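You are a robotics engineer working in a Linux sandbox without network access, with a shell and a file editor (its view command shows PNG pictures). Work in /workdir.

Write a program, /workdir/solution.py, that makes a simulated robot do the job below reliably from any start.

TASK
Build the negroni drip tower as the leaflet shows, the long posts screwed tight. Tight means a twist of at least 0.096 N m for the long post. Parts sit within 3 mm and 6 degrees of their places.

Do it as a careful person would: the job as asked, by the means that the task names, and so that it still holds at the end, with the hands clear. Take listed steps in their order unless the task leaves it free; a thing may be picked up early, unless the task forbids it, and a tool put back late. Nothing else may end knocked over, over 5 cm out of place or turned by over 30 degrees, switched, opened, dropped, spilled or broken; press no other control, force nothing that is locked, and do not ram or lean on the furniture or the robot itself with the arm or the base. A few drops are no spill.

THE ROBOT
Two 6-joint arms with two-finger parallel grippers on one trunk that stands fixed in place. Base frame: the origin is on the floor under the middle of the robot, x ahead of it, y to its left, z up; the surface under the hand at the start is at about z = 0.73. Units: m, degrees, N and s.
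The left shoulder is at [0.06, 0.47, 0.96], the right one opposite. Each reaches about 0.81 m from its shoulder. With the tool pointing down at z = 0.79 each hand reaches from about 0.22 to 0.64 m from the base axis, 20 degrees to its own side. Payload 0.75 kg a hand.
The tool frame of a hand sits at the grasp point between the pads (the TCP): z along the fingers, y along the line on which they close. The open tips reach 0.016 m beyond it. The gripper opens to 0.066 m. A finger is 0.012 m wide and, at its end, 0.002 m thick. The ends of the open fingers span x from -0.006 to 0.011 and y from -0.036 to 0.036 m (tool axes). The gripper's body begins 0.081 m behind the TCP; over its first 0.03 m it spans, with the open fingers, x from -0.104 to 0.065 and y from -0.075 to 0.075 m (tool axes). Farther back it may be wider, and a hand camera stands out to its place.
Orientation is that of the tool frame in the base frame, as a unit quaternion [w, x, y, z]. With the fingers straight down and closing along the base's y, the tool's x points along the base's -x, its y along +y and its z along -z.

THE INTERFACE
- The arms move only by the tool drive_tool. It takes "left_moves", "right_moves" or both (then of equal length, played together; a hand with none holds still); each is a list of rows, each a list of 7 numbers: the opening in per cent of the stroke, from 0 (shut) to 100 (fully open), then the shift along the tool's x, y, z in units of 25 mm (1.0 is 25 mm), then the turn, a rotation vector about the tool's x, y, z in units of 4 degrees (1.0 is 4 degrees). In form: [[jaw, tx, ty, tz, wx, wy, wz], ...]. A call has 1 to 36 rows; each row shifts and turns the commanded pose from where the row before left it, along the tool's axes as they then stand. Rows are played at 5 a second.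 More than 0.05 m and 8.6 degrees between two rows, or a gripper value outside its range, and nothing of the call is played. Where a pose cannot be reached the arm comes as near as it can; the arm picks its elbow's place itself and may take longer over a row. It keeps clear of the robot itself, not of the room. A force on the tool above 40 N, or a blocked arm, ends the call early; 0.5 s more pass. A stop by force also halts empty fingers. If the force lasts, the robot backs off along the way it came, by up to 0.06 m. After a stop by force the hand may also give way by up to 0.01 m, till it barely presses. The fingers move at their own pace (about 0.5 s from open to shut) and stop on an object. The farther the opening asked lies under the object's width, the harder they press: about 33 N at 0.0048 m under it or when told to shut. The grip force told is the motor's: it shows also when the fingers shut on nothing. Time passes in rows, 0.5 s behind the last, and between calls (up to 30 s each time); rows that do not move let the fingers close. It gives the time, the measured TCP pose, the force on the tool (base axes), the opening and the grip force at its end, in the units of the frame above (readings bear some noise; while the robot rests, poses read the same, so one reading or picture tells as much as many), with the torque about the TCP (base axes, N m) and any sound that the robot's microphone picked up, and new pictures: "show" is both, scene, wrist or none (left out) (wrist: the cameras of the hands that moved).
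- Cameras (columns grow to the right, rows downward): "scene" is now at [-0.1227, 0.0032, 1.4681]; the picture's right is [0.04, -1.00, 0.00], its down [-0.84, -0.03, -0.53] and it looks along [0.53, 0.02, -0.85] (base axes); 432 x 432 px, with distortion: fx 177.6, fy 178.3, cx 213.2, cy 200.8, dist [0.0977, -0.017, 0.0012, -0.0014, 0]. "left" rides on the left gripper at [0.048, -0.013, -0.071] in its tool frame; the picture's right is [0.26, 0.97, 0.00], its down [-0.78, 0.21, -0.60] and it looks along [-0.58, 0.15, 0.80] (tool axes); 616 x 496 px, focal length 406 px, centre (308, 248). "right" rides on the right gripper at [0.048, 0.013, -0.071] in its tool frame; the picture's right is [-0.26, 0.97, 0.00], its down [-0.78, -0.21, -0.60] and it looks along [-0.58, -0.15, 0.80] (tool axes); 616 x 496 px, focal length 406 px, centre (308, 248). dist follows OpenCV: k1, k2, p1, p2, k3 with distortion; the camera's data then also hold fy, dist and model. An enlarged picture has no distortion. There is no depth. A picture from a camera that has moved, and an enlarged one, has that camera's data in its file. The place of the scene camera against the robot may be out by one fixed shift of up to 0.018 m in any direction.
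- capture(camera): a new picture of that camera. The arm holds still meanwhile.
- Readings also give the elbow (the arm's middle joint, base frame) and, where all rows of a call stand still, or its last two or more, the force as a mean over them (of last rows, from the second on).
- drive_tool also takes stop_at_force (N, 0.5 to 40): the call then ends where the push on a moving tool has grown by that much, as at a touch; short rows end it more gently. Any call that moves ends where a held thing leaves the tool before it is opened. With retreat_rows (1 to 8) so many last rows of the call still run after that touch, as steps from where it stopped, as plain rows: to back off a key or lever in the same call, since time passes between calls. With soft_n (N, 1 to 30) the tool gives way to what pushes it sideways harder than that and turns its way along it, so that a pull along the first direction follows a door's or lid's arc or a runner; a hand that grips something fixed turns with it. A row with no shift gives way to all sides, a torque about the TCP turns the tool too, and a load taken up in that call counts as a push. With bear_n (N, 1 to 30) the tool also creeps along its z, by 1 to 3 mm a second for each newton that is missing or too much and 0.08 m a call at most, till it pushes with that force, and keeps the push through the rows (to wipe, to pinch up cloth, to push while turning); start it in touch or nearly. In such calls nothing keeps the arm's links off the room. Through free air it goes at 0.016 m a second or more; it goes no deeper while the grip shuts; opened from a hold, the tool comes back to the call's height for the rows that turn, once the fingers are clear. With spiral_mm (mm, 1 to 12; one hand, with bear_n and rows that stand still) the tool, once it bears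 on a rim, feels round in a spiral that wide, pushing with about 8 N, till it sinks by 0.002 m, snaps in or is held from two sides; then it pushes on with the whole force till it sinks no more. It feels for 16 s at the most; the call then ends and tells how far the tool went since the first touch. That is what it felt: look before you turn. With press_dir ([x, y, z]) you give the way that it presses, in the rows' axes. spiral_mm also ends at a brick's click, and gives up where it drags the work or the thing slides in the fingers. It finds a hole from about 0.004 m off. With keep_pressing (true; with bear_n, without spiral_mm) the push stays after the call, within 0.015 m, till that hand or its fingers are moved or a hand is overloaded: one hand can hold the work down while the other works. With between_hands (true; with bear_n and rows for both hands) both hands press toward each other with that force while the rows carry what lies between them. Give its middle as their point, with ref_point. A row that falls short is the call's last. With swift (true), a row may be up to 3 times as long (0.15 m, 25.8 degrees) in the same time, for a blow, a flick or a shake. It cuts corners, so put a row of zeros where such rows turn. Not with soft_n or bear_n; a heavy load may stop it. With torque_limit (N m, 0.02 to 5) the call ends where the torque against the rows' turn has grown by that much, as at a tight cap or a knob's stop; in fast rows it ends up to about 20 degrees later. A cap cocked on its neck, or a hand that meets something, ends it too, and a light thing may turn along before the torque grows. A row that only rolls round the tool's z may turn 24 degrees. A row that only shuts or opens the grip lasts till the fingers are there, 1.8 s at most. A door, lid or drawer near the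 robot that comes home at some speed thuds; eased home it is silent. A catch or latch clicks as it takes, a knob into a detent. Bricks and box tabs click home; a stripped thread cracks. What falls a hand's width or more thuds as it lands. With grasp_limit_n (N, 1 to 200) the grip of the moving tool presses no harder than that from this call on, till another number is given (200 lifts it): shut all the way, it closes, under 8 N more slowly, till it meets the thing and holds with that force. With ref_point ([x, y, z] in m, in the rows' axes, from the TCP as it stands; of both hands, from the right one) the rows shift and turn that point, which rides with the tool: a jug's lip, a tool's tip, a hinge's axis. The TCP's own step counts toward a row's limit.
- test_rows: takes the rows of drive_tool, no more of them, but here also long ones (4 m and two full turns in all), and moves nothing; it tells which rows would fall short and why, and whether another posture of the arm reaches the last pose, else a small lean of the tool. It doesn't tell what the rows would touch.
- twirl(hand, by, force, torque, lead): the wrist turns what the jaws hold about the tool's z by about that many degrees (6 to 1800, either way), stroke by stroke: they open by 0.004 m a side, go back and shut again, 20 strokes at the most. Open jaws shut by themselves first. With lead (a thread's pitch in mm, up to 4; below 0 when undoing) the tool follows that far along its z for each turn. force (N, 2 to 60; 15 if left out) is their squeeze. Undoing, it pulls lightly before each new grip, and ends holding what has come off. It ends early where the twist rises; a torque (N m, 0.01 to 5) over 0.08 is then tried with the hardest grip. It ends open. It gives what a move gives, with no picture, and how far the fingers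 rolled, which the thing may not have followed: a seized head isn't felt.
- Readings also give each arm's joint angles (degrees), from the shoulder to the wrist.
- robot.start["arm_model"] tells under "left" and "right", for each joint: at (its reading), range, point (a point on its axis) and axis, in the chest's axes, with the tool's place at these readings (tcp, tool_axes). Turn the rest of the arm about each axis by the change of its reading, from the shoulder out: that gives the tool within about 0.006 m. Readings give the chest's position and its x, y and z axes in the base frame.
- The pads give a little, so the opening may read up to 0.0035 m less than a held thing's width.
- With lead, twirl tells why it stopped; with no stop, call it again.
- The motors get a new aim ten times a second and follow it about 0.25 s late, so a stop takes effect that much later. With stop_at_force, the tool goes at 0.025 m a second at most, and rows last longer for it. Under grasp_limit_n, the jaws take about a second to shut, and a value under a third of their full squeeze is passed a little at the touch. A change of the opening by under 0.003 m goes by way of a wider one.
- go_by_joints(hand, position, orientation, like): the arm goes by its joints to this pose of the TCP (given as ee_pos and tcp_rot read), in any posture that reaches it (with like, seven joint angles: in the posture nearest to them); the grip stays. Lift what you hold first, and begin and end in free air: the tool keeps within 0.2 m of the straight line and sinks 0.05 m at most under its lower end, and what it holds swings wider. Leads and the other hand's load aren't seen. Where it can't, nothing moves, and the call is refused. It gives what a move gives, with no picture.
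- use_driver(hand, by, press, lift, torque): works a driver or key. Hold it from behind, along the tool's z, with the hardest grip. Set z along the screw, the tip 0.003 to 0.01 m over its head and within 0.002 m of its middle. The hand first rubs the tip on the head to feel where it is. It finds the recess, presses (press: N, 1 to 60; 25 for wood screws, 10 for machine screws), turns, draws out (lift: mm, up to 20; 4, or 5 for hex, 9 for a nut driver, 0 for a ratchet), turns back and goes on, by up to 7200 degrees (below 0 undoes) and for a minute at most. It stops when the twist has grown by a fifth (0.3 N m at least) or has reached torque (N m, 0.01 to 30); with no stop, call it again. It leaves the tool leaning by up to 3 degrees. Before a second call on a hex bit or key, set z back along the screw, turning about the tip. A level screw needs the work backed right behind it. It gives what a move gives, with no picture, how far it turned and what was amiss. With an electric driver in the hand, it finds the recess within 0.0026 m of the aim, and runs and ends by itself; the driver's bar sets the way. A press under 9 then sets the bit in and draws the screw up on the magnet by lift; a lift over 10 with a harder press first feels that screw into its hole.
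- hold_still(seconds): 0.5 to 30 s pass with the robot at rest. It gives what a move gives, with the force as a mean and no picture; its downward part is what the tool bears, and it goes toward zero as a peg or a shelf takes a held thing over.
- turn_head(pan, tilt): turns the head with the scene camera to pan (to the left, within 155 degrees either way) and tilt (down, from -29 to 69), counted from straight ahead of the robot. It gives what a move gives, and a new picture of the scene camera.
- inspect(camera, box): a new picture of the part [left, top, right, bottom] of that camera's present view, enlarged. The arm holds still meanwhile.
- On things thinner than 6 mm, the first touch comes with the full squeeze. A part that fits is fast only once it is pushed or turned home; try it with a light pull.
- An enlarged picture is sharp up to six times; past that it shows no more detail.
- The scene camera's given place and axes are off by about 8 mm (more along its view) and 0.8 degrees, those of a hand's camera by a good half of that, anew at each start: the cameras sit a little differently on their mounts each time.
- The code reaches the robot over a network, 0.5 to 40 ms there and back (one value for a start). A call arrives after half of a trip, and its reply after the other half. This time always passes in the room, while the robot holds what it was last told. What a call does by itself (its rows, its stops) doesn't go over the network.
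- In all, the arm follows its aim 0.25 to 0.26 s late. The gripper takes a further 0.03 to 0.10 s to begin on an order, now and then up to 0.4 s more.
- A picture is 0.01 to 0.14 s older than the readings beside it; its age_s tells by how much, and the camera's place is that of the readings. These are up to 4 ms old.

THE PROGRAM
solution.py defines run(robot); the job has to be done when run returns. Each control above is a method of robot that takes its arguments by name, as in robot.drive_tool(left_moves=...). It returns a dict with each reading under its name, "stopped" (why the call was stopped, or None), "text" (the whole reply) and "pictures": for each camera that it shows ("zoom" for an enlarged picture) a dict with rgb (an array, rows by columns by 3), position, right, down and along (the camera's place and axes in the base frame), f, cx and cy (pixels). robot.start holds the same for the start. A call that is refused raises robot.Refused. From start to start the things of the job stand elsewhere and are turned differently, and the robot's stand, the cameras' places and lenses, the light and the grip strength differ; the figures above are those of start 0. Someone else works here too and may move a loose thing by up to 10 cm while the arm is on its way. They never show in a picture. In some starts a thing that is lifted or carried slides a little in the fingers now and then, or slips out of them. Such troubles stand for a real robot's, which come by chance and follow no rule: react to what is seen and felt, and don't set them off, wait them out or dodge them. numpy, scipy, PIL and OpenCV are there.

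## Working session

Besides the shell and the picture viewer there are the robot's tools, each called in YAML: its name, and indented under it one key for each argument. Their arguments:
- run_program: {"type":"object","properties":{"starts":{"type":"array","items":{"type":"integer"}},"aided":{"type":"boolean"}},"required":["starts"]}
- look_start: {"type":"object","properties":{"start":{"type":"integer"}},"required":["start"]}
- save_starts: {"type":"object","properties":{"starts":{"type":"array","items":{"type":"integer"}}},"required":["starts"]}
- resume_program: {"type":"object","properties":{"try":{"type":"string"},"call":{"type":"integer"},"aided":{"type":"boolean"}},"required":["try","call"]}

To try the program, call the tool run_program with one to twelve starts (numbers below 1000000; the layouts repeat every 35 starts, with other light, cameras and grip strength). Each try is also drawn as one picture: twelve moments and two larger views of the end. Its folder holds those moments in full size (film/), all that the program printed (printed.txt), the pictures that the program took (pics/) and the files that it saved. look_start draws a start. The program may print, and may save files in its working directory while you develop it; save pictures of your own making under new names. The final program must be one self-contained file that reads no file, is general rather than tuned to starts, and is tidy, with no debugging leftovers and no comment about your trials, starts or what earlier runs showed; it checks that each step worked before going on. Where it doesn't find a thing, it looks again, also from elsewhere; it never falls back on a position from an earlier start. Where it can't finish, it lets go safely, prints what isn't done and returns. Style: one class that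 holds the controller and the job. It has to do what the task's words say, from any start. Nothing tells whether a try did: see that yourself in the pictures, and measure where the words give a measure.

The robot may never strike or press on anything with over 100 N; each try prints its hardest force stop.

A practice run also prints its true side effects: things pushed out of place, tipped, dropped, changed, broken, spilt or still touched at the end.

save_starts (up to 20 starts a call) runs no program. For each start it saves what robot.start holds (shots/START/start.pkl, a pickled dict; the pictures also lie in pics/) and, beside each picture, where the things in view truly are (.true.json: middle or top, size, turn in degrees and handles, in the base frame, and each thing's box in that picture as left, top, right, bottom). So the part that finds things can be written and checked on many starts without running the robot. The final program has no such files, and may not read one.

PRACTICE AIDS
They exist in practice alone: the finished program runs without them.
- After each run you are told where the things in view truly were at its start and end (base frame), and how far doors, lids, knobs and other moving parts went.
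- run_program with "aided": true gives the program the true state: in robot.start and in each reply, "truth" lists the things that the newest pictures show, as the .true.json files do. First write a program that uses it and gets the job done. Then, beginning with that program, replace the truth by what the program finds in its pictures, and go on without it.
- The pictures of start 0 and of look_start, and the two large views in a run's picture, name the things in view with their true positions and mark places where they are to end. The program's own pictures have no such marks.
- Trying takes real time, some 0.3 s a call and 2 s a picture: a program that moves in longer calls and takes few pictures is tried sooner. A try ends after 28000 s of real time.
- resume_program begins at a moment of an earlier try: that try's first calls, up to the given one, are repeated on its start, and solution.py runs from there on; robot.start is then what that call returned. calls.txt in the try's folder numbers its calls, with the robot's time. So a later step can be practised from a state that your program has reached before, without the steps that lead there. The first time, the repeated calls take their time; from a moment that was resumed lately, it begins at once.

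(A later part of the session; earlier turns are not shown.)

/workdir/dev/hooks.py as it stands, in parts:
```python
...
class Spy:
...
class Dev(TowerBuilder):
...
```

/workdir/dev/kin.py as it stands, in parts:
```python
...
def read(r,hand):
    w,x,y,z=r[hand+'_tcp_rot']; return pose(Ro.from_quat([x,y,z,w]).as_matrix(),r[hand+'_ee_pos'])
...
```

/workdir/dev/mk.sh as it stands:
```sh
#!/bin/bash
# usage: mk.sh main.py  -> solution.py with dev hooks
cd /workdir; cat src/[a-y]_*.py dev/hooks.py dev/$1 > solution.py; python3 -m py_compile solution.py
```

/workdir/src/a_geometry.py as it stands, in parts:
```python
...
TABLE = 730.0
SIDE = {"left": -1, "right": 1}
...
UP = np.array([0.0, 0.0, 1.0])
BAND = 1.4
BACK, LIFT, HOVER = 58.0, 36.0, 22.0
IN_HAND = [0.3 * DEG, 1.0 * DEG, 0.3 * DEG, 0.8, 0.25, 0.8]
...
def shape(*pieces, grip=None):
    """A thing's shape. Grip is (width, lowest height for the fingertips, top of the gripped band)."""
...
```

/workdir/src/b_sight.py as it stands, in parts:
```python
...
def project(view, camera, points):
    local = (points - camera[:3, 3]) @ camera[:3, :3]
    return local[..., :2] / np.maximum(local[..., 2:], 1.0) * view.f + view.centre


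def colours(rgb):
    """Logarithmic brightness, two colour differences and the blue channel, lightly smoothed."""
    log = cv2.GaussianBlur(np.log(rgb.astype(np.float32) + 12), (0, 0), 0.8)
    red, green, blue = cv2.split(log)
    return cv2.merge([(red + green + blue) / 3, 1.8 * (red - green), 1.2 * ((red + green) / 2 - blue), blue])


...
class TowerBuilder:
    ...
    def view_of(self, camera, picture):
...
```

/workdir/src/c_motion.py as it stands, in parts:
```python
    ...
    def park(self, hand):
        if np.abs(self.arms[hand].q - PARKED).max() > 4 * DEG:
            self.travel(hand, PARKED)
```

```bash
cd /workdir && grep -v "^  go\|^check_grip\|check_grip False\|^release\|^lower\|^plan_move\|^hover\|^pick" runs/014_start0/log.txt | cut -c1-170 | sed -n 1,90p
```

```text
 plan None 0.1s
(470, -70) None
 plan None 0.1s
(560, -60) None
 plan None 0.1s
(420, -170) None
 plan (np.float64(3.6), 'left', 30) 0.1s
(560, 180) 3.602602593429398
move['reservoir'] call 492 t=950.6
 plan (np.float64(3.6), 'left', 30) 0.1s
  see 497 left reservoir:0.48/0.1
  see 497 left finial1:0.45/0.0 spreader:0.58/0.0 leaflet:0.32/0.0
  see 505 left reservoir:0.46/1.0
  see 505 left reservoir:0.52/1.9
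  see 507 left reservoir:0.40/0.0
  see 507 left reservoir:0.51/2.5
 =check_grip True
 =lower -0.5532001300612137
  see 513 left reservoir:0.42/0.0
  see 513 left shortpost2:0.86/0.0 spreader:0.98/0.0 rack:0.79/0.0
move['spreader'] call 513 t=996.5
 plan (np.float64(8.6), 'left', 30) 0.2s
  see 515 left spreader:0.98/0.3
  see 515 left finial1:0.33/0.0 reservoir:0.24/0.0
  see 523 left spreader:0.96/1.1
  see 526 left spreader:0.97/0.1
  see 526 left darkshelf:0.80/1.4 chamber:0.41/1.0 basket:0.80/1.5
  see 528 left spreader:0.96/0.0
  see 528 left darkshelf:0.81/0.2 chamber:0.62/0.7 basket:0.78/0.2
 =lower 0.5884974774273815
  see 535 left spreader:0.85/0.4
  see 535 left finial1:0.55/0.0 darkshelf:0.95/0.2 chamber:0.61/0.1 basket:0.60/0.1 lid:0.74/0.1 longpost2:0.55/0.4 longblock:0.99/0.0 smallblock:0.95/0.0 leaflet:0.56/0.
RESTS spreader [0.1 -0.1 188.4 y30 t0.2]
move['short post 1'] call 535 t=1033.0
 plan (np.float64(0.6), 'left', 20) 0.1s
  see 537 left shortpost1:0.90/0.5
  see 537 left shortpost2:0.90/0.1 rack:0.95/0.0
  see 545 left shortpost1:0.94/1.1
  see 547 left shortpost1:0.95/0.0
  see 547 left darkshelf:0.75/0.3 chamber:0.68/0.4 basket:0.47/0.4 spreader:0.80/0.2
  see 549 left shortpost1:0.97/0.0
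  see 549 left darkshelf:0.81/0.4 chamber:0.70/0.2 basket:0.55/0.2 spreader:0.89/0.3
 =lower 1.9694035466619653
  see 555 left shortpost1:0.73/0.1
  see 555 left shortpost1:0.95/2.7
 =check_grip True
  see 555 left darkshelf:0.61/0.2 chamber:0.70/0.3 basket:0.53/0.3 spreader:0.90/0.4
  see 558 left shortpost1:0.98/0.0
  see 558 left darkshelf:0.83/0.1 chamber:0.72/0.0 basket:0.69/0.0 spreader:0.89/0.1
 =lower 13.811168123966013
  see 564 left shortpost1:0.82/0.1
  see 564 left shortpost1:0.96/1.8
 =check_grip True
  see 564 left darkshelf:0.65/0.2 chamber:0.70/0.1 basket:0.54/0.1 spreader:0.87/0.1
  see 567 left shortpost1:0.95/0.0
  see 567 left darkshelf:0.80/0.2 chamber:0.68/0.3 basket:0.63/0.3 spreader:0.88/0.3
 =lower 14.512227243948018
  see 575 left shortpost1:0.85/0.1
  see 575 left shortpost1:0.95/1.6
 =check_grip True
  see 575 left darkshelf:0.80/0.2 chamber:0.71/0.2 basket:0.55/0.2 spreader:0.85/0.2
  see 578 left shortpost1:0.94/0.0
  see 578 left darkshelf:0.90/0.2 chamber:0.68/0.2 basket:0.72/0.2 spreader:0.77/0.2
 =lower 1.1624815736566916
  see 585 left shortpost1:0.83/1.3
  see 585 left finial1:0.44/0.0 darkshelf:0.83/0.2 chamber:0.69/0.2 basket:0.75/0.2 spreader:0.68/0.2 reservoir:0.37/0.0 rack:1.00/0.0 longblock:0.91/0.0 smallblock:0.79/
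RESTS short post 1 [-66.9 0.3 148.2 y60 t0.1]
move['short post 2'] call 585 t=1101.5
 plan (np.float64(1.6), 'left', 30) 0.1s
  see 587 left shortpost2:0.82/0.6
  see 593 left shortpost2:0.92/0.2
  see 593 left shortpost2:0.92/0.2
  see 595 left shortpost2:0.92/0.0
  see 595 left shortpost2:0.93/0.7
  see 597 left shortpost2:0.92/0.0
  see 597 left shortpost2:0.91/0.5
 =lower 14.157479363483844
  see 603 left shortpost2:0.88/0.1
  see 603 left shortpost2:0.96/1.0
 =check_grip True
  see 606 left shortpost2:0.95/0.1
 =lower 1.1623732256605308
  see 616 left shortpost2:0.92/0.3
  see 616 left finial1:0.43/0.0 finial2:0.46/0.1 spreader:1.00/0.9 valve:0.30/0.0 longblock:0.98/0.0 smallblock:0.92/0.0 leaflet:0.80/0.1
RESTS short post 2 [65.5 0.3 148.0 y45 t0.3]
move['pale shelf'] call 616 t=1148.9
 plan (np.float64(1.1), 'left', 10) 0.0s
  see 619 left paleshelf:0.89/0.3
  see 619 left base:0.72/0.5 finial1:0.50/0.2 reservoir:0.51/1.0 rack:0.53/0.3 longblock:0.97/0.1 smallblock:0.88/0.1 shelfrest:0.45/0.3 leaflet:0.59/0.1
  see 625 left paleshelf:0.95/1.0
```

View /workdir/runs/014_start0/end.png

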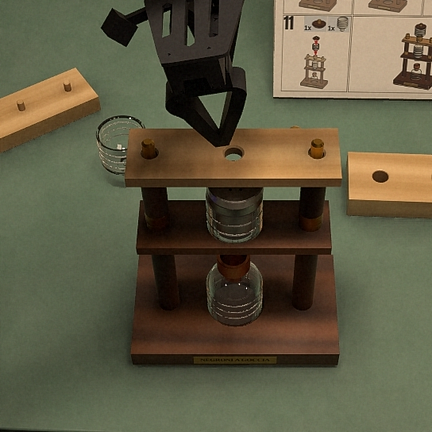

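```bash
cd /workdir
ls runs/003_start0/pics | head -40; for f in $(ls runs/003_start0/pics/*zoom*.json | head -3); do cat $f; echo; done; cat runs/014_start0/pics/*scene.json | head -c 900; python3 -c "
import pickle
s=pickle.load(open('shots/3/start.pkl','rb'));print(s.keys());print({k:v for k,v in s['pictures']['scene'].items() if k!='rgb'})"
```

```text
000_left.json
000_left.png
000_right.json
000_right.png
000_scene.json
000_scene.png
003_scene.json
003_scene.png
004_zoom.json
004_zoom.png
005_zoom.json
005_zoom.png
006_zoom.json
006_zoom.png
007_zoom.json
007_zoom.png
008_zoom.json
008_zoom.png
009_zoom.json
009_zoom.png
010_zoom.json
010_zoom.png
011_zoom.json
011_zoom.png
012_zoom.json
012_zoom.png
013_zoom.json
013_zoom.png
014_zoom.json
014_zoom.png
{"position": [-0.1002, 0.0, 1.4978], "right": [0.0006, -1.0, 0.0], "down": [-0.6437, -0.0004, -0.7653], "along": [0.7653, 0.0004, -0.6437], "f": 947.6, "cx": 48.9, "cy": 262.4, "age_s": 0.026}
{"position": [-0.1002, 0.0, 1.4978], "right": [0.0006, -1.0, 0.0], "down": [-0.6437, -0.0004, -0.7653], "along": [0.7653, 0.0004, -0.6437], "f": 1416.1, "cx": 958.6, "cy": -243.8, "age_s": 0.046}
{"position": [-0.1002, 0.0, 1.4978], "right": [0.0006, -1.0, 0.0], "down": [-0.6437, -0.0004, -0.7653], "along": [0.7653, 0.0004, -0.6437], "f": 1398.1, "cx": 829.6, "cy": 37.5, "age_s": 0.023}
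{"position": [-0.1227, 0.0032, 1.4681], "right": [0.0383, -0.9993, 0.0], "down": [-0.8449, -0.0324, -0.534], "along": [0.5336, 0.0205, -0.8455], "f": 177.6, "cx": 213.2, "cy": 200.8, "fy": 178.3, "dist": [0.0977, -0.017, 0.0012, -0.0014, 0], "model": "radial", "age_s": 0.028}dict_keys(['stopped', 'text', 'time_s', 'left_ee_pos', 'left_tcp_rot', 'left_force', 'left_torque', 'left_finger_gap', 'left_finger_force', 'left_joint angles', 'left_elbow', 'right_ee_pos', 'right_tcp_rot', 'right_force', 'right_torque', 'right_finger_gap', 'right_finger_force', 'right_joint angles', 'right_elbow', 'chest position', 'chest axes', 'head pan, tilt', 'pictures', 'arm_model'])
{'position': array([-0.116 , -0.0039,  1.4752]), 'right': array([-0.0437, -0.999 ,  0.    ]), 'down': array([-0.7992,  0.035 , -0.6   ]), 'along': array([ 0.5995, -0.0262, -0.8   ]), 'f': 201.7, 'cx': 213.2, 'cy': 200.8, 'fy': 202.4, 'dist': array([ 0.0977, -0.017 ,  0.0012, -0.0014,  0.    ]), 'model': 'radial', 'age_s': 0.029}
```

```bash
cd /workdir && cat > src/e_survey.py <<'E'

    # ------------------------------------------------------------ finding things

    def panorama(self):
        """A sharp view of the whole table, put together from enlarged pictures of the scene camera."""
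        for hand in SIDE:
            self.park(hand)
        lens = self.robot.turn_head(pan=0, tilt=50)["pictures"]["scene"]
        self.view_of("scene", lens)
        extent = project(Record(f=1.0, centre=0.0), self.scene.given, WORKSPACE)
        low, high = extent.min(0), extent.max(0)
        f, half, (k1, k2) = 950.0, 0.22, lens["dist"][:2]
        size = tuple(((high - low) * f).astype(int))
        total, weights = np.zeros((size[1], size[0], 3), np.float32), np.full((size[1], size[0], 1), 1e-6, np.float32)
        middles = [np.linspace(a + half, b - half, int(np.ceil((b - a - 2 * half) / (1.8 * half))) + 1)
                   for a, b in zip(low, high)]
        for middle in itertools.product(*middles):
            square = np.dot(middle, middle)
            pixel = np.array(middle) * (1 + k1 * square + k2 * square ** 2) * lens["f"] + (lens["cx"], lens["cy"])
            reach = int(half * (1 + 2 * k1 * square) * lens["f"]) + 1
            pixel = np.clip(pixel, reach, np.array(lens["rgb"].shape[1::-1]) - reach).astype(int)
            tile = self.robot.inspect(camera="scene", box=np.r_[pixel - reach, pixel + reach].tolist())["pictures"]["zoom"]
            scale = f / tile["f"]
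            warp = np.c_[scale * np.eye(2), -low * f - scale * (np.array([tile["cx"], tile["cy"]]) - 0.5)]
            window = np.outer(*(np.bartlett(count) ** 4 for count in tile["rgb"].shape[:2]))
            weight = cv2.warpAffine(window.astype(np.float32), warp, size)[..., None]
            total += weight * cv2.warpAffine(tile["rgb"], warp, size, flags=cv2.INTER_CUBIC, borderMode=cv2.BORDER_REPLICATE)
            weights += weight
        rgb = np.round(total / weights).astype(np.uint8)
        return Record(camera="scene", rgb=rgb, image=colours(rgb), f=f, centre=-low * f)
E
python3 - <<'E'
p='/workdir/src/a_geometry.py';s=open(p).read()
s=s.replace('''BAND = 1.4
''','''WORKSPACE = np.array(list(itertools.product((175, 820), (-690, 560), (TABLE, TABLE + 60))) + [(780, 0, TABLE + 180)])
BAND = 1.4
''')
open(p,'w').write(s)
p='/workdir/src/e_survey.py';s=open(p).read()
s=s.replace("np.full((size[1], size[0], 1), 1e-6, np.float32)","np.full((size[1], size[0], 1), 1e-20, np.float32)")
open(p,'w').write(s)
E
cat > dev/x7.py <<'E'
def run(robot):
    b=Dev(Spy(robot))
    v=b.panorama();cv2.imwrite('pano.png',v.rgb[...,::-1]);v.image=None
    pickle.dump((v,b.scene.given,robot.start.get('truth'),b.robot.truth,{h:a.q for h,a in b.arms.items()}),open('pano.pkl','wb'))
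E
dev/mk.sh x7.py
```

```text
(no output)
```

run_program:
  starts: [1,3]
  aided: true

```text
start 1: the program ran to its end; ended at 19 s after 16 calls; force stops 0; side effects: none; picture: runs/015_start1/film.png
truly, at the start (base frame, m): tower base middle [0.469, 0.07, 0.743], turned -89.0 degrees; short post middle [0.641, 0.263, 0.801], turned -84.0 degrees; short post middle [0.648, 0.203, 0.801], turned -84.0 degrees; finial middle [0.474, -0.091, 0.743], turned -33.0 degrees; dark shelf middle [0.348, 0.29, 0.749], turned -50.0 degrees; pale shelf middle [0.425, 0.353, 0.749], turned -50.0 degrees; flask middle [0.38, -0.108, 0.763], turned 161.0 degrees; copper funnel middle [0.425, -0.424, 0.746], turned -11.0 degrees; infusion chamber middle [0.609, 0.104, 0.758], turned 32.0 degrees; peel basket middle [0.327, -0.021, 0.748], turned -109.0 degrees; drip spreader middle [0.304, -0.176, 0.737], turned -89.0 degrees; drip valve middle [0.293, -0.093, 0.751], turned 163.0 degrees; reservoir middle [0.627, -0.163, 0.757], turned 102.0 degrees; reservoir lid middle [0.337, -0.286, 0.743], turned 135.0 degrees; long post middle [0.628, 0.382, 0.815], turned 96.0 degrees; long post middle [0.635, 0.323, 0.815], turned 96.0 degrees
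truly, at the end (base frame, m): tower base middle [0.469, 0.07, 0.743], turned -89.0 degrees; short post middle [0.641, 0.263, 0.801], turned -84.0 degrees; short post middle [0.648, 0.203, 0.801], turned -84.0 degrees; dark shelf middle [0.348, 0.29, 0.749], turned -50.0 degrees; pale shelf middle [0.425, 0.353, 0.749], turned -50.0 degrees; flask middle [0.38, -0.108, 0.763], turned 161.0 degrees; copper funnel middle [0.425, -0.424, 0.746], turned -11.0 degrees; infusion chamber middle [0.609, 0.104, 0.758], turned 32.0 degrees; peel basket middle [0.327, -0.021, 0.748], turned -109.0 degrees; drip spreader middle [0.304, -0.176, 0.737], turned -89.0 degrees; drip valve middle [0.293, -0.093, 0.751], turned 163.0 degrees; reservoir middle [0.627, -0.163, 0.757], turned 102.0 degrees; reservoir lid middle [0.337, -0.286, 0.743], turned 135.0 degrees; long post middle [0.628, 0.382, 0.815], turned 96.0 degrees; long post middle [0.635, 0.323, 0.815], turned 96.0 degrees; shelf rest middle [0.387, 0.321, 0.737], turned -50.0 degrees

start 3: the program ran to its end; ended at 18 s after 16 calls; force stops 0; side effects: none; picture: runs/015_start3/film.png
truly, at the start (base frame, m): tower base middle [0.518, 0.064, 0.743], turned 31.0 degrees; short post middle [0.577, 0.304, 0.801], turned -116.0 degrees; finial middle [0.351, 0.059, 0.743], turned 15.0 degrees; short post middle [0.551, 0.25, 0.801], turned -116.0 degrees; finial middle [0.399, -0.126, 0.743], turned -2.0 degrees; dark shelf middle [0.293, 0.313, 0.749], turned -82.0 degrees; pale shelf middle [0.392, 0.327, 0.749], turned -82.0 degrees; flask middle [0.334, -0.105, 0.763], turned -155.0 degrees; copper funnel middle [0.616, -0.235, 0.746], turned 17.0 degrees; infusion chamber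 middle [0.473, -0.206, 0.758], turned 28.0 degrees; peel basket middle [0.331, 0.127, 0.748], turned 99.0 degrees; drip spreader middle [0.411, -0.416, 0.737], turned -173.0 degrees; drip valve middle [0.558, -0.436, 0.751], turned -175.0 degrees; reservoir middle [0.515, -0.108, 0.773], turned 68.0 degrees; reservoir lid middle [0.348, -0.226, 0.743], turned 96.0 degrees; long post middle [0.63, 0.412, 0.815], turned 64.0 degrees
truly, at the end (base frame, m): tower base middle [0.518, 0.064, 0.743], turned 31.0 degrees; short post middle [0.577, 0.304, 0.801], turned -116.0 degrees; finial middle [0.351, 0.059, 0.743], turned 15.0 degrees; short post middle [0.551, 0.25, 0.801], turned -116.0 degrees; finial middle [0.399, -0.126, 0.743], turned -2.0 degrees; dark shelf middle [0.293, 0.313, 0.749], turned -82.0 degrees; pale shelf middle [0.392, 0.327, 0.749], turned -82.0 degrees; flask middle [0.334, -0.105, 0.763], turned -155.0 degrees; copper funnel middle [0.616, -0.235, 0.746], turned 17.0 degrees; infusion chamber middle [0.473, -0.206, 0.758], turned 28.0 degrees; peel basket middle [0.331, 0.127, 0.748], turned 99.0 degrees; drip spreader middle [0.411, -0.416, 0.737], turned -173.0 degrees; drip valve middle [0.558, -0.436, 0.751], turned -175.0 degrees; reservoir middle [0.515, -0.108, 0.773], turned 68.0 degrees; reservoir lid middle [0.348, -0.226, 0.743], turned 96.0 degrees; long post middle [0.63, 0.412, 0.815], turned 64.0 degrees
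```

View /workdir/runs/015_start3/pano.png

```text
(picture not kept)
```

```bash
cd /workdir && python3 -c "
import pickle
from types import SimpleNamespace
v,g,t0,t,q=pickle.load(open('runs/015_start3/pano.pkl','rb'));print(v.rgb.shape)
for k,x in t.items(): print(x['name'],x['centre'],x['yaw'],x['tilt'],x['foot_top_z'])
"; cat runs/015_start3/log.txt
```

```text
(627, 1664, 3)
tower base [0.518, 0.064, 0.743] 31.0 0 [0.73, 0.756]
short post [0.577, 0.304, 0.801] -116.0 0 [0.752, 0.85]
finial [0.351, 0.059, 0.743] 15.0 0 [0.73, 0.756]
short post [0.551, 0.25, 0.801] -116.0 0 [0.752, 0.85]
finial [0.399, -0.126, 0.743] -2.0 0 [0.73, 0.756]
dark shelf [0.293, 0.313, 0.749] -82.0 0 [0.744, 0.754]
pale shelf [0.392, 0.327, 0.749] -82.0 0 [0.744, 0.754]
flask [0.334, -0.105, 0.763] -155.0 0 [0.73, 0.796]
copper funnel [0.616, -0.235, 0.746] 17.0 0 [0.73, 0.762]
infusion chamber [0.473, -0.206, 0.758] 28.0 0 [0.73, 0.787]
peel basket [0.331, 0.127, 0.748] 99.0 0 [0.73, 0.767]
drip spreader [0.411, -0.416, 0.737] -173.0 0 [0.73, 0.745]
drip valve [0.558, -0.436, 0.751] -175.0 0 [0.73, 0.773]
reservoir [0.515, -0.108, 0.773] 68.0 4 [0.74, 0.805]
reservoir lid [0.348, -0.226, 0.743] 96.0 0 [0.73, 0.756]
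long post [0.63, 0.412, 0.815] 64.0 0 [0.74, 0.89]
  go 2 l 25 q [ -5 -21 114   0  87   0] err [ 0.85 -0.42  0.32] 0.37 F [5.9 0.1 2.7] gap 66.0
  go 5 r 40 q [ -5 -21 114   0  87   0] err [-0.15  0.92 -0.58] 0.30 F [5.7 0.3 3.5] gap 66.0
```

run_program:
  starts: [0,2,4,5,6,7,8,9,10]
  aided: true

```text
start 0: the program ran to its end; ended at 18 s after 16 calls; force stops 0; side effects: none; picture: runs/016_start0/film.png
truly, at the start (base frame, m): tower base middle [0.473, 0.101, 0.743], turned -85.0 degrees; short post middle [0.631, 0.309, 0.801], turned -54.0 degrees; short post middle [0.666, 0.26, 0.801], turned -54.0 degrees; finial middle [0.61, -0.011, 0.743], turned -127.0 degrees; dark shelf middle [0.347, 0.346, 0.749], turned -74.0 degrees; pale shelf middle [0.443, 0.374, 0.749], turned -74.0 degrees; flask middle [0.365, -0.161, 0.763], turned -113.0 degrees; copper funnel middle [0.337, 0.087, 0.746], turned 45.0 degrees; infusion chamber middle [0.458, -0.154, 0.758], turned -106.0 degrees; peel basket middle [0.343, -0.08, 0.748], turned 8.0 degrees; drip spreader middle [0.593, 0.09, 0.738], turned -141.0 degrees; drip valve middle [0.317, -0.379, 0.751], turned 86.0 degrees; reservoir middle [0.61, 0.1, 0.775], turned -167.0 degrees; reservoir lid middle [0.469, -0.413, 0.743], turned 72.0 degrees; long post middle [0.562, 0.406, 0.815], turned 126.0 degrees; long post middle [0.597, 0.358, 0.815], turned 126.0 degrees
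truly, at the end (base frame, m): tower base middle [0.473, 0.101, 0.743], turned -85.0 degrees; short post middle [0.631, 0.309, 0.801], turned -54.0 degrees; short post middle [0.666, 0.26, 0.801], turned -54.0 degrees; dark shelf middle [0.347, 0.346, 0.749], turned -74.0 degrees; pale shelf middle [0.443, 0.374, 0.749], turned -74.0 degrees; flask middle [0.365, -0.161, 0.763], turned -113.0 degrees; copper funnel middle [0.337, 0.087, 0.746], turned 45.0 degrees; infusion chamber middle [0.458, -0.154, 0.758], turned -106.0 degrees; peel basket middle [0.343, -0.08, 0.748], turned 8.0 degrees; drip spreader middle [0.593, 0.09, 0.738], turned -141.0 degrees; drip valve middle [0.317, -0.379, 0.751], turned 86.0 degrees; reservoir middle [0.61, 0.1, 0.775], turned -167.0 degrees; reservoir lid middle [0.469, -0.413, 0.743], turned 72.0 degrees; long post middle [0.562, 0.406, 0.815], turned 126.0 degrees; long post middle [0.597, 0.358, 0.815], turned 126.0 degrees; shelf rest middle [0.395, 0.36, 0.737], turned -74.0 degrees

start 2: the program ran to its end; ended at 15 s after 15 calls; force stops 0; side effects: none; picture: runs/016_start2/film.png
truly, at the start (base frame, m): tower base middle [0.46, -0.105, 0.743], turned -82.0 degrees; short post middle [0.561, 0.181, 0.801], turned -80.0 degrees; finial middle [0.337, -0.203, 0.743], turned -166.0 degrees; short post middle [0.571, 0.122, 0.801], turned -80.0 degrees; finial middle [0.63, 0.042, 0.743], turned -73.0 degrees; dark shelf middle [0.349, 0.181, 0.749], turned -97.0 degrees; pale shelf middle [0.449, 0.169, 0.749], turned -97.0 degrees; flask middle [0.602, -0.173, 0.763], turned -132.0 degrees; copper funnel middle [0.337, -0.248, 0.746], turned -176.0 degrees; infusion chamber middle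 [0.438, -0.278, 0.758], turned -9.0 degrees; peel basket middle [0.332, 0.019, 0.748], turned 139.0 degrees; drip spreader middle [0.444, -0.388, 0.737], turned 156.0 degrees; drip valve middle [0.536, -0.58, 0.751], turned 5.0 degrees; reservoir middle [0.442, -0.368, 0.775], turned 46.0 degrees; reservoir lid middle [0.334, -0.342, 0.743], turned 120.0 degrees; long post middle [0.541, 0.299, 0.815], turned 100.0 degrees
truly, at the end (base frame, m): tower base middle [0.46, -0.105, 0.743], turned -82.0 degrees; short post middle [0.561, 0.181, 0.801], turned -80.0 degrees; finial middle [0.337, -0.203, 0.743], turned -166.0 degrees; short post middle [0.571, 0.122, 0.801], turned -80.0 degrees; dark shelf middle [0.349, 0.181, 0.749], turned -97.0 degrees; pale shelf middle [0.449, 0.169, 0.749], turned -97.0 degrees; flask middle [0.602, -0.173, 0.763], turned -132.0 degrees; copper funnel middle [0.337, -0.248, 0.746], turned -176.0 degrees; infusion chamber middle [0.438, -0.278, 0.758], turned -9.0 degrees; peel basket middle [0.332, 0.019, 0.748], turned 139.0 degrees; drip spreader middle [0.444, -0.388, 0.737], turned 156.0 degrees; drip valve middle [0.536, -0.58, 0.751], turned 5.0 degrees; reservoir middle [0.442, -0.368, 0.775], turned 46.0 degrees; reservoir lid middle [0.334, -0.342, 0.743], turned 120.0 degrees; long post middle [0.541, 0.299, 0.815], turned 100.0 degrees; long post middle [0.551, 0.24, 0.815], turned 100.0 degrees

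start 4: the program ran to its end; ended at 16 s after 15 calls; force stops 0; side effects: none; picture: runs/016_start4/film.png
truly, at the start (base frame, m): tower base middle [0.42, -0.1, 0.743], turned -90.0 degrees; short post middle [0.487, 0.148, 0.801], turned -87.0 degrees; short post middle [0.491, 0.088, 0.801], turned -87.0 degrees; finial middle [0.386, -0.285, 0.743], turned -138.0 degrees; dark shelf middle [0.293, 0.171, 0.749], turned -99.0 degrees; pale shelf middle [0.392, 0.155, 0.749], turned -99.0 degrees; flask middle [0.404, -0.394, 0.763], turned -101.0 degrees; copper funnel middle [0.513, -0.007, 0.746], turned 84.0 degrees; infusion chamber middle [0.281, -0.041, 0.758], turned 121.0 degrees; peel basket middle [0.283, -0.244, 0.748], turned -4.0 degrees; drip spreader middle [0.552, -0.589, 0.737], turned -75.0 degrees; drip valve middle [0.331, -0.428, 0.751], turned 87.0 degrees; reservoir middle [0.525, -0.186, 0.76], turned -95.0 degrees; reservoir lid middle [0.356, -0.617, 0.743], turned 85.0 degrees; long post middle [0.481, 0.267, 0.815], turned 93.0 degrees; long post middle [0.484, 0.208, 0.815], turned 93.0 degrees
truly, at the end (base frame, m): tower base middle [0.42, -0.1, 0.743], turned -90.0 degrees; short post middle [0.487, 0.148, 0.801], turned -87.0 degrees; short post middle [0.491, 0.088, 0.801], turned -87.0 degrees; dark shelf middle [0.293, 0.171, 0.749], turned -99.0 degrees; pale shelf middle [0.392, 0.155, 0.749], turned -99.0 degrees; flask middle [0.404, -0.394, 0.763], turned -101.0 degrees; copper funnel middle [0.513, -0.007, 0.746], turned 84.0 degrees; infusion chamber middle [0.281, -0.041, 0.758], turned 121.0 degrees; peel basket middle [0.283, -0.244, 0.748], turned -4.0 degrees; drip spreader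 middle [0.552, -0.589, 0.737], turned -75.0 degrees; drip valve middle [0.331, -0.428, 0.751], turned 87.0 degrees; reservoir middle [0.525, -0.186, 0.76], turned -95.0 degrees; reservoir lid middle [0.356, -0.617, 0.743], turned 85.0 degrees; long post middle [0.481, 0.267, 0.815], turned 93.0 degrees; long post middle [0.484, 0.208, 0.815], turned 93.0 degrees; valve block middle [0.38, -0.48, 0.744], turned -90.0 degrees

start 5: the program ran to its end; ended at 19 s after 16 calls; force stops 0; side effects: none; picture: runs/016_start5/film.png
truly, at the start (base frame, m): tower base middle [0.475, 0.049, 0.743], turned -89.0 degrees; short post middle [0.668, 0.222, 0.801], turned -85.0 degrees; short post middle [0.673, 0.162, 0.801], turned -85.0 degrees; dark shelf middle [0.407, 0.344, 0.749], turned -84.0 degrees; pale shelf middle [0.506, 0.355, 0.749], turned -84.0 degrees; flask middle [0.339, -0.041, 0.763], turned -59.0 degrees; copper funnel middle [0.527, -0.089, 0.746], turned 136.0 degrees; infusion chamber middle [0.295, -0.344, 0.758], turned 83.0 degrees; peel basket middle [0.298, -0.133, 0.748], turned -106.0 degrees; drip spreader middle [0.6, -0.405, 0.737], turned 174.0 degrees; drip valve middle [0.423, -0.255, 0.751], turned 74.0 degrees; reservoir middle [0.415, -0.137, 0.76], turned 88.0 degrees; reservoir lid middle [0.444, -0.419, 0.743], turned 163.0 degrees; long post middle [0.658, 0.341, 0.815], turned 95.0 degrees; long post middle [0.663, 0.281, 0.815], turned 95.0 degrees; shelf rest middle [0.457, 0.35, 0.737], turned -84.0 degrees
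truly, at the end (base frame, m): tower base middle [0.475, 0.049, 0.743], turned -89.0 degrees; short post middle [0.668, 0.222, 0.801], turned -85.0 degrees; short post middle [0.673, 0.162, 0.801], turned -85.0 degrees; dark shelf middle [0.407, 0.344, 0.749], turned -84.0 degrees; pale shelf middle [0.506, 0.355, 0.749], turned -84.0 degrees; flask middle [0.339, -0.041, 0.763], turned -59.0 degrees; copper funnel middle [0.527, -0.089, 0.746], turned 136.0 degrees; infusion chamber middle [0.295, -0.344, 0.758], turned 83.0 degrees; peel basket middle [0.298, -0.133, 0.748], turned -106.0 degrees; drip spreader middle [0.6, -0.405, 0.737], turned 174.0 degrees; drip valve middle [0.423, -0.255, 0.751], turned 74.0 degrees; reservoir middle [0.415, -0.137, 0.76], turned 88.0 degrees; reservoir lid middle [0.444, -0.419, 0.743], turned 163.0 degrees; long post middle [0.658, 0.341, 0.815], turned 95.0 degrees; long post middle [0.663, 0.281, 0.815], turned 95.0 degrees; valve block middle [0.43, -0.33, 0.744], turned -90.0 degrees

start 6: the program ran to its end; ended at 18 s after 16 calls; force stops 0; side effects: none; picture: runs/016_start6/film.png
truly, at the start (base frame, m): tower base middle [0.532, 0.113, 0.743], turned -89.0 degrees; short post middle [0.685, 0.244, 0.801], turned -86.0 degrees; finial middle [0.334, 0.084, 0.743], turned -161.0 degrees; short post middle [0.689, 0.184, 0.801], turned -86.0 degrees; finial middle [0.376, 0.092, 0.743], turned -63.0 degrees; dark shelf middle [0.417, 0.368, 0.749], turned -58.0 degrees; pale shelf middle [0.502, 0.421, 0.749], turned -58.0 degrees; flask middle [0.639, 0.111, 0.763], turned 88.0 degrees; copper funnel middle [0.482, -0.198, 0.746], turned 155.0 degrees; infusion chamber middle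 [0.453, -0.102, 0.758], turned 130.0 degrees; peel basket middle [0.403, -0.365, 0.748], turned -24.0 degrees; drip spreader middle [0.397, -0.183, 0.737], turned -56.0 degrees; drip valve middle [0.538, -0.4, 0.751], turned -16.0 degrees; reservoir middle [0.639, 0.006, 0.76], turned -3.0 degrees; reservoir lid middle [0.368, -0.001, 0.743], turned 138.0 degrees; long post middle [0.676, 0.363, 0.815], turned 94.0 degrees
truly, at the end (base frame, m): tower base middle [0.532, 0.113, 0.743], turned -89.0 degrees; short post middle [0.685, 0.244, 0.801], turned -86.0 degrees; short post middle [0.689, 0.184, 0.801], turned -86.0 degrees; dark shelf middle [0.417, 0.368, 0.749], turned -58.0 degrees; pale shelf middle [0.502, 0.421, 0.749], turned -58.0 degrees; flask middle [0.639, 0.111, 0.763], turned 88.0 degrees; copper funnel middle [0.482, -0.198, 0.746], turned 155.0 degrees; infusion chamber middle [0.453, -0.102, 0.758], turned 130.0 degrees; peel basket middle [0.403, -0.365, 0.748], turned -24.0 degrees; drip spreader middle [0.397, -0.183, 0.737], turned -56.0 degrees; drip valve middle [0.538, -0.4, 0.751], turned -16.0 degrees; reservoir middle [0.639, 0.006, 0.76], turned -3.0 degrees; reservoir lid middle [0.368, -0.001, 0.743], turned 138.0 degrees; long post middle [0.676, 0.363, 0.815], turned 94.0 degrees; long post middle [0.681, 0.304, 0.815], turned 94.0 degrees; shelf rest middle [0.459, 0.394, 0.737], turned -58.0 degrees

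start 7: the program ran to its end; ended at 18 s after 16 calls; force stops 0; side effects: none; picture: runs/016_start7/film.png
truly, at the start (base frame, m): tower base middle [0.546, 0.128, 0.743], turned 178.0 degrees; short post middle [0.625, 0.343, 0.801], turned -76.0 degrees; finial middle [0.527, -0.006, 0.743], turned -127.0 degrees; short post middle [0.64, 0.285, 0.801], turned -76.0 degrees; finial middle [0.341, -0.09, 0.743], turned 165.0 degrees; dark shelf middle [0.406, 0.352, 0.749], turned -85.0 degrees; pale shelf middle [0.506, 0.361, 0.749], turned -85.0 degrees; flask middle [0.307, -0.291, 0.763], turned 3.0 degrees; copper funnel middle [0.375, 0.087, 0.746], turned -45.0 degrees; infusion chamber middle [0.447, -0.181, 0.758], turned 78.0 degrees; peel basket middle [0.399, -0.392, 0.748], turned 101.0 degrees; drip spreader middle [0.333, -0.192, 0.737], turned -93.0 degrees; drip valve middle [0.301, 0.116, 0.751], turned -144.0 degrees; reservoir middle [0.555, -0.389, 0.756], turned 167.0 degrees; reservoir lid middle [0.455, -0.002, 0.743], turned 124.0 degrees; long post middle [0.596, 0.459, 0.815], turned 104.0 degrees
truly, at the end (base frame, m): tower base middle [0.546, 0.128, 0.743], turned 178.0 degrees; short post middle [0.625, 0.343, 0.801], turned -76.0 degrees; short post middle [0.64, 0.285, 0.801], turned -76.0 degrees; dark shelf middle [0.406, 0.352, 0.749], turned -85.0 degrees; pale shelf middle [0.506, 0.361, 0.749], turned -85.0 degrees; flask middle [0.307, -0.291, 0.763], turned 3.0 degrees; copper funnel middle [0.375, 0.087, 0.746], turned -45.0 degrees; infusion chamber middle [0.447, -0.181, 0.758], turned 78.0 degrees; peel basket middle [0.399, -0.392, 0.748], turned 101.0 degrees; drip spreader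 middle [0.333, -0.192, 0.737], turned -93.0 degrees; drip valve middle [0.301, 0.116, 0.751], turned -144.0 degrees; reservoir middle [0.555, -0.389, 0.756], turned 167.0 degrees; reservoir lid middle [0.455, -0.002, 0.743], turned 124.0 degrees; long post middle [0.596, 0.459, 0.815], turned 104.0 degrees; long post middle [0.61, 0.401, 0.815], turned 104.0 degrees; shelf rest middle [0.456, 0.356, 0.737], turned -85.0 degrees

start 8: the program ran to its end; ended at 18 s after 16 calls; force stops 0; side effects: none; picture: runs/016_start8/film.png
truly, at the start (base frame, m): tower base middle [0.362, 0.069, 0.743], turned 117.0 degrees; short post middle [0.681, 0.269, 0.801], turned -77.0 degrees; finial middle [0.298, -0.127, 0.743], turned -177.0 degrees; short post middle [0.694, 0.211, 0.801], turned -77.0 degrees; finial middle [0.562, 0.154, 0.743], turned 177.0 degrees; dark shelf middle [0.458, 0.334, 0.749], turned -102.0 degrees; pale shelf middle [0.556, 0.314, 0.749], turned -102.0 degrees; flask middle [0.417, -0.109, 0.763], turned 166.0 degrees; copper funnel middle [0.618, -0.36, 0.746], turned -87.0 degrees; infusion chamber middle [0.417, -0.203, 0.758], turned 142.0 degrees; peel basket middle [0.649, 0.062, 0.748], turned 130.0 degrees; drip spreader middle [0.333, -0.239, 0.737], turned -67.0 degrees; drip valve middle [0.623, -0.236, 0.751], turned -61.0 degrees; reservoir middle [0.263, -0.28, 0.757], turned -40.0 degrees; reservoir lid middle [0.303, -0.378, 0.743], turned 101.0 degrees; long post middle [0.654, 0.386, 0.815], turned 103.0 degrees
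truly, at the end (base frame, m): tower base middle [0.362, 0.069, 0.743], turned 117.0 degrees; short post middle [0.681, 0.269, 0.801], turned -77.0 degrees; finial middle [0.298, -0.127, 0.743], turned -177.0 degrees; short post middle [0.694, 0.211, 0.801], turned -77.0 degrees; dark shelf middle [0.458, 0.334, 0.749], turned -102.0 degrees; pale shelf middle [0.556, 0.314, 0.749], turned -102.0 degrees; flask middle [0.417, -0.109, 0.763], turned 166.0 degrees; copper funnel middle [0.618, -0.36, 0.746], turned -87.0 degrees; infusion chamber middle [0.417, -0.203, 0.758], turned 142.0 degrees; peel basket middle [0.649, 0.062, 0.748], turned 130.0 degrees; drip spreader middle [0.333, -0.239, 0.737], turned -67.0 degrees; drip valve middle [0.623, -0.236, 0.751], turned -61.0 degrees; reservoir middle [0.263, -0.28, 0.757], turned -40.0 degrees; reservoir lid middle [0.303, -0.378, 0.743], turned 101.0 degrees; long post middle [0.654, 0.386, 0.815], turned 103.0 degrees; long post middle [0.668, 0.328, 0.815], turned 103.0 degrees

start 9: the program ran to its end; ended at 17 s after 15 calls; force stops 0; side effects: none; picture: runs/016_start9/film.png
truly, at the start (base frame, m): tower base middle [0.383, 0.005, 0.743], turned -82.0 degrees; short post middle [0.588, 0.213, 0.801], turned -72.0 degrees; finial middle [0.268, -0.067, 0.743], turned -25.0 degrees; short post middle [0.606, 0.156, 0.801], turned -72.0 degrees; finial middle [0.229, -0.071, 0.743], turned 24.0 degrees; dark shelf middle [0.348, 0.228, 0.749], turned -89.0 degrees; pale shelf middle [0.448, 0.23, 0.749], turned -89.0 degrees; flask middle [0.375, -0.169, 0.763], turned 85.0 degrees; copper funnel middle [0.537, -0.065, 0.746], turned 37.0 degrees; infusion chamber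 middle [0.387, -0.276, 0.758], turned -26.0 degrees; peel basket middle [0.279, -0.183, 0.748], turned -7.0 degrees; drip spreader middle [0.342, -0.498, 0.737], turned 58.0 degrees; drip valve middle [0.34, -0.404, 0.746], turned 124.0 degrees; reservoir middle [0.576, -0.375, 0.755], turned 154.0 degrees; reservoir lid middle [0.24, -0.429, 0.743], turned -31.0 degrees; long post middle [0.551, 0.327, 0.815], turned 108.0 degrees
truly, at the end (base frame, m): tower base middle [0.383, 0.005, 0.743], turned -82.0 degrees; short post middle [0.588, 0.213, 0.801], turned -72.0 degrees; finial middle [0.268, -0.067, 0.743], turned -25.0 degrees; short post middle [0.606, 0.156, 0.801], turned -72.0 degrees; finial middle [0.229, -0.071, 0.743], turned 24.0 degrees; dark shelf middle [0.348, 0.228, 0.749], turned -89.0 degrees; pale shelf middle [0.448, 0.23, 0.749], turned -89.0 degrees; flask middle [0.375, -0.169, 0.763], turned 85.0 degrees; copper funnel middle [0.537, -0.065, 0.746], turned 37.0 degrees; infusion chamber middle [0.387, -0.276, 0.758], turned -26.0 degrees; peel basket middle [0.279, -0.183, 0.748], turned -7.0 degrees; drip spreader middle [0.342, -0.498, 0.737], turned 58.0 degrees; drip valve middle [0.34, -0.404, 0.746], turned 124.0 degrees; reservoir middle [0.576, -0.375, 0.755], turned 154.0 degrees; reservoir lid middle [0.24, -0.429, 0.743], turned -31.0 degrees; long post middle [0.551, 0.327, 0.815], turned 108.0 degrees

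start 10: the program ran to its end; ended at 18 s after 15 calls; force stops 0; side effects: none; picture: runs/016_start10/film.png
truly, at the start (base frame, m): tower base middle [0.484, -0.021, 0.743], turned -87.0 degrees; short post middle [0.628, 0.235, 0.801], turned -73.0 degrees; finial middle [0.38, -0.037, 0.743], turned 105.0 degrees; short post middle [0.645, 0.178, 0.801], turned -73.0 degrees; finial middle [0.287, -0.034, 0.743], turned 27.0 degrees; dark shelf middle [0.379, 0.242, 0.749], turned -60.0 degrees; pale shelf middle [0.466, 0.292, 0.749], turned -60.0 degrees; flask middle [0.36, -0.136, 0.763], turned 61.0 degrees; copper funnel middle [0.592, -0.023, 0.746], turned -146.0 degrees; infusion chamber middle [0.563, -0.285, 0.765], turned -88.0 degrees; peel basket middle [0.413, -0.478, 0.748], turned -116.0 degrees; drip spreader middle [0.432, -0.221, 0.737], turned -162.0 degrees; drip valve middle [0.285, -0.28, 0.751], turned -118.0 degrees; reservoir middle [0.459, -0.266, 0.76], turned -104.0 degrees; reservoir lid middle [0.302, -0.361, 0.743], turned -63.0 degrees; long post middle [0.593, 0.35, 0.815], turned 107.0 degrees
truly, at the end (base frame, m): tower base middle [0.484, -0.021, 0.743], turned -87.0 degrees; short post middle [0.628, 0.235, 0.801], turned -73.0 degrees; finial middle [0.38, -0.037, 0.743], turned 105.0 degrees; short post middle [0.645, 0.178, 0.801], turned -73.0 degrees; finial middle [0.287, -0.034, 0.743], turned 27.0 degrees; dark shelf middle [0.379, 0.242, 0.749], turned -60.0 degrees; pale shelf middle [0.466, 0.292, 0.749], turned -60.0 degrees; flask middle [0.36, -0.136, 0.763], turned 61.0 degrees; copper funnel middle [0.592, -0.023, 0.746], turned -146.0 degrees; infusion chamber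 middle [0.563, -0.285, 0.765], turned -88.0 degrees; peel basket middle [0.413, -0.478, 0.748], turned -116.0 degrees; drip spreader middle [0.432, -0.221, 0.737], turned -162.0 degrees; drip valve middle [0.285, -0.28, 0.751], turned -118.0 degrees; reservoir middle [0.459, -0.266, 0.76], turned -104.0 degrees; reservoir lid middle [0.302, -0.361, 0.743], turned -63.0 degrees; long post middle [0.593, 0.35, 0.815], turned 107.0 degrees
```

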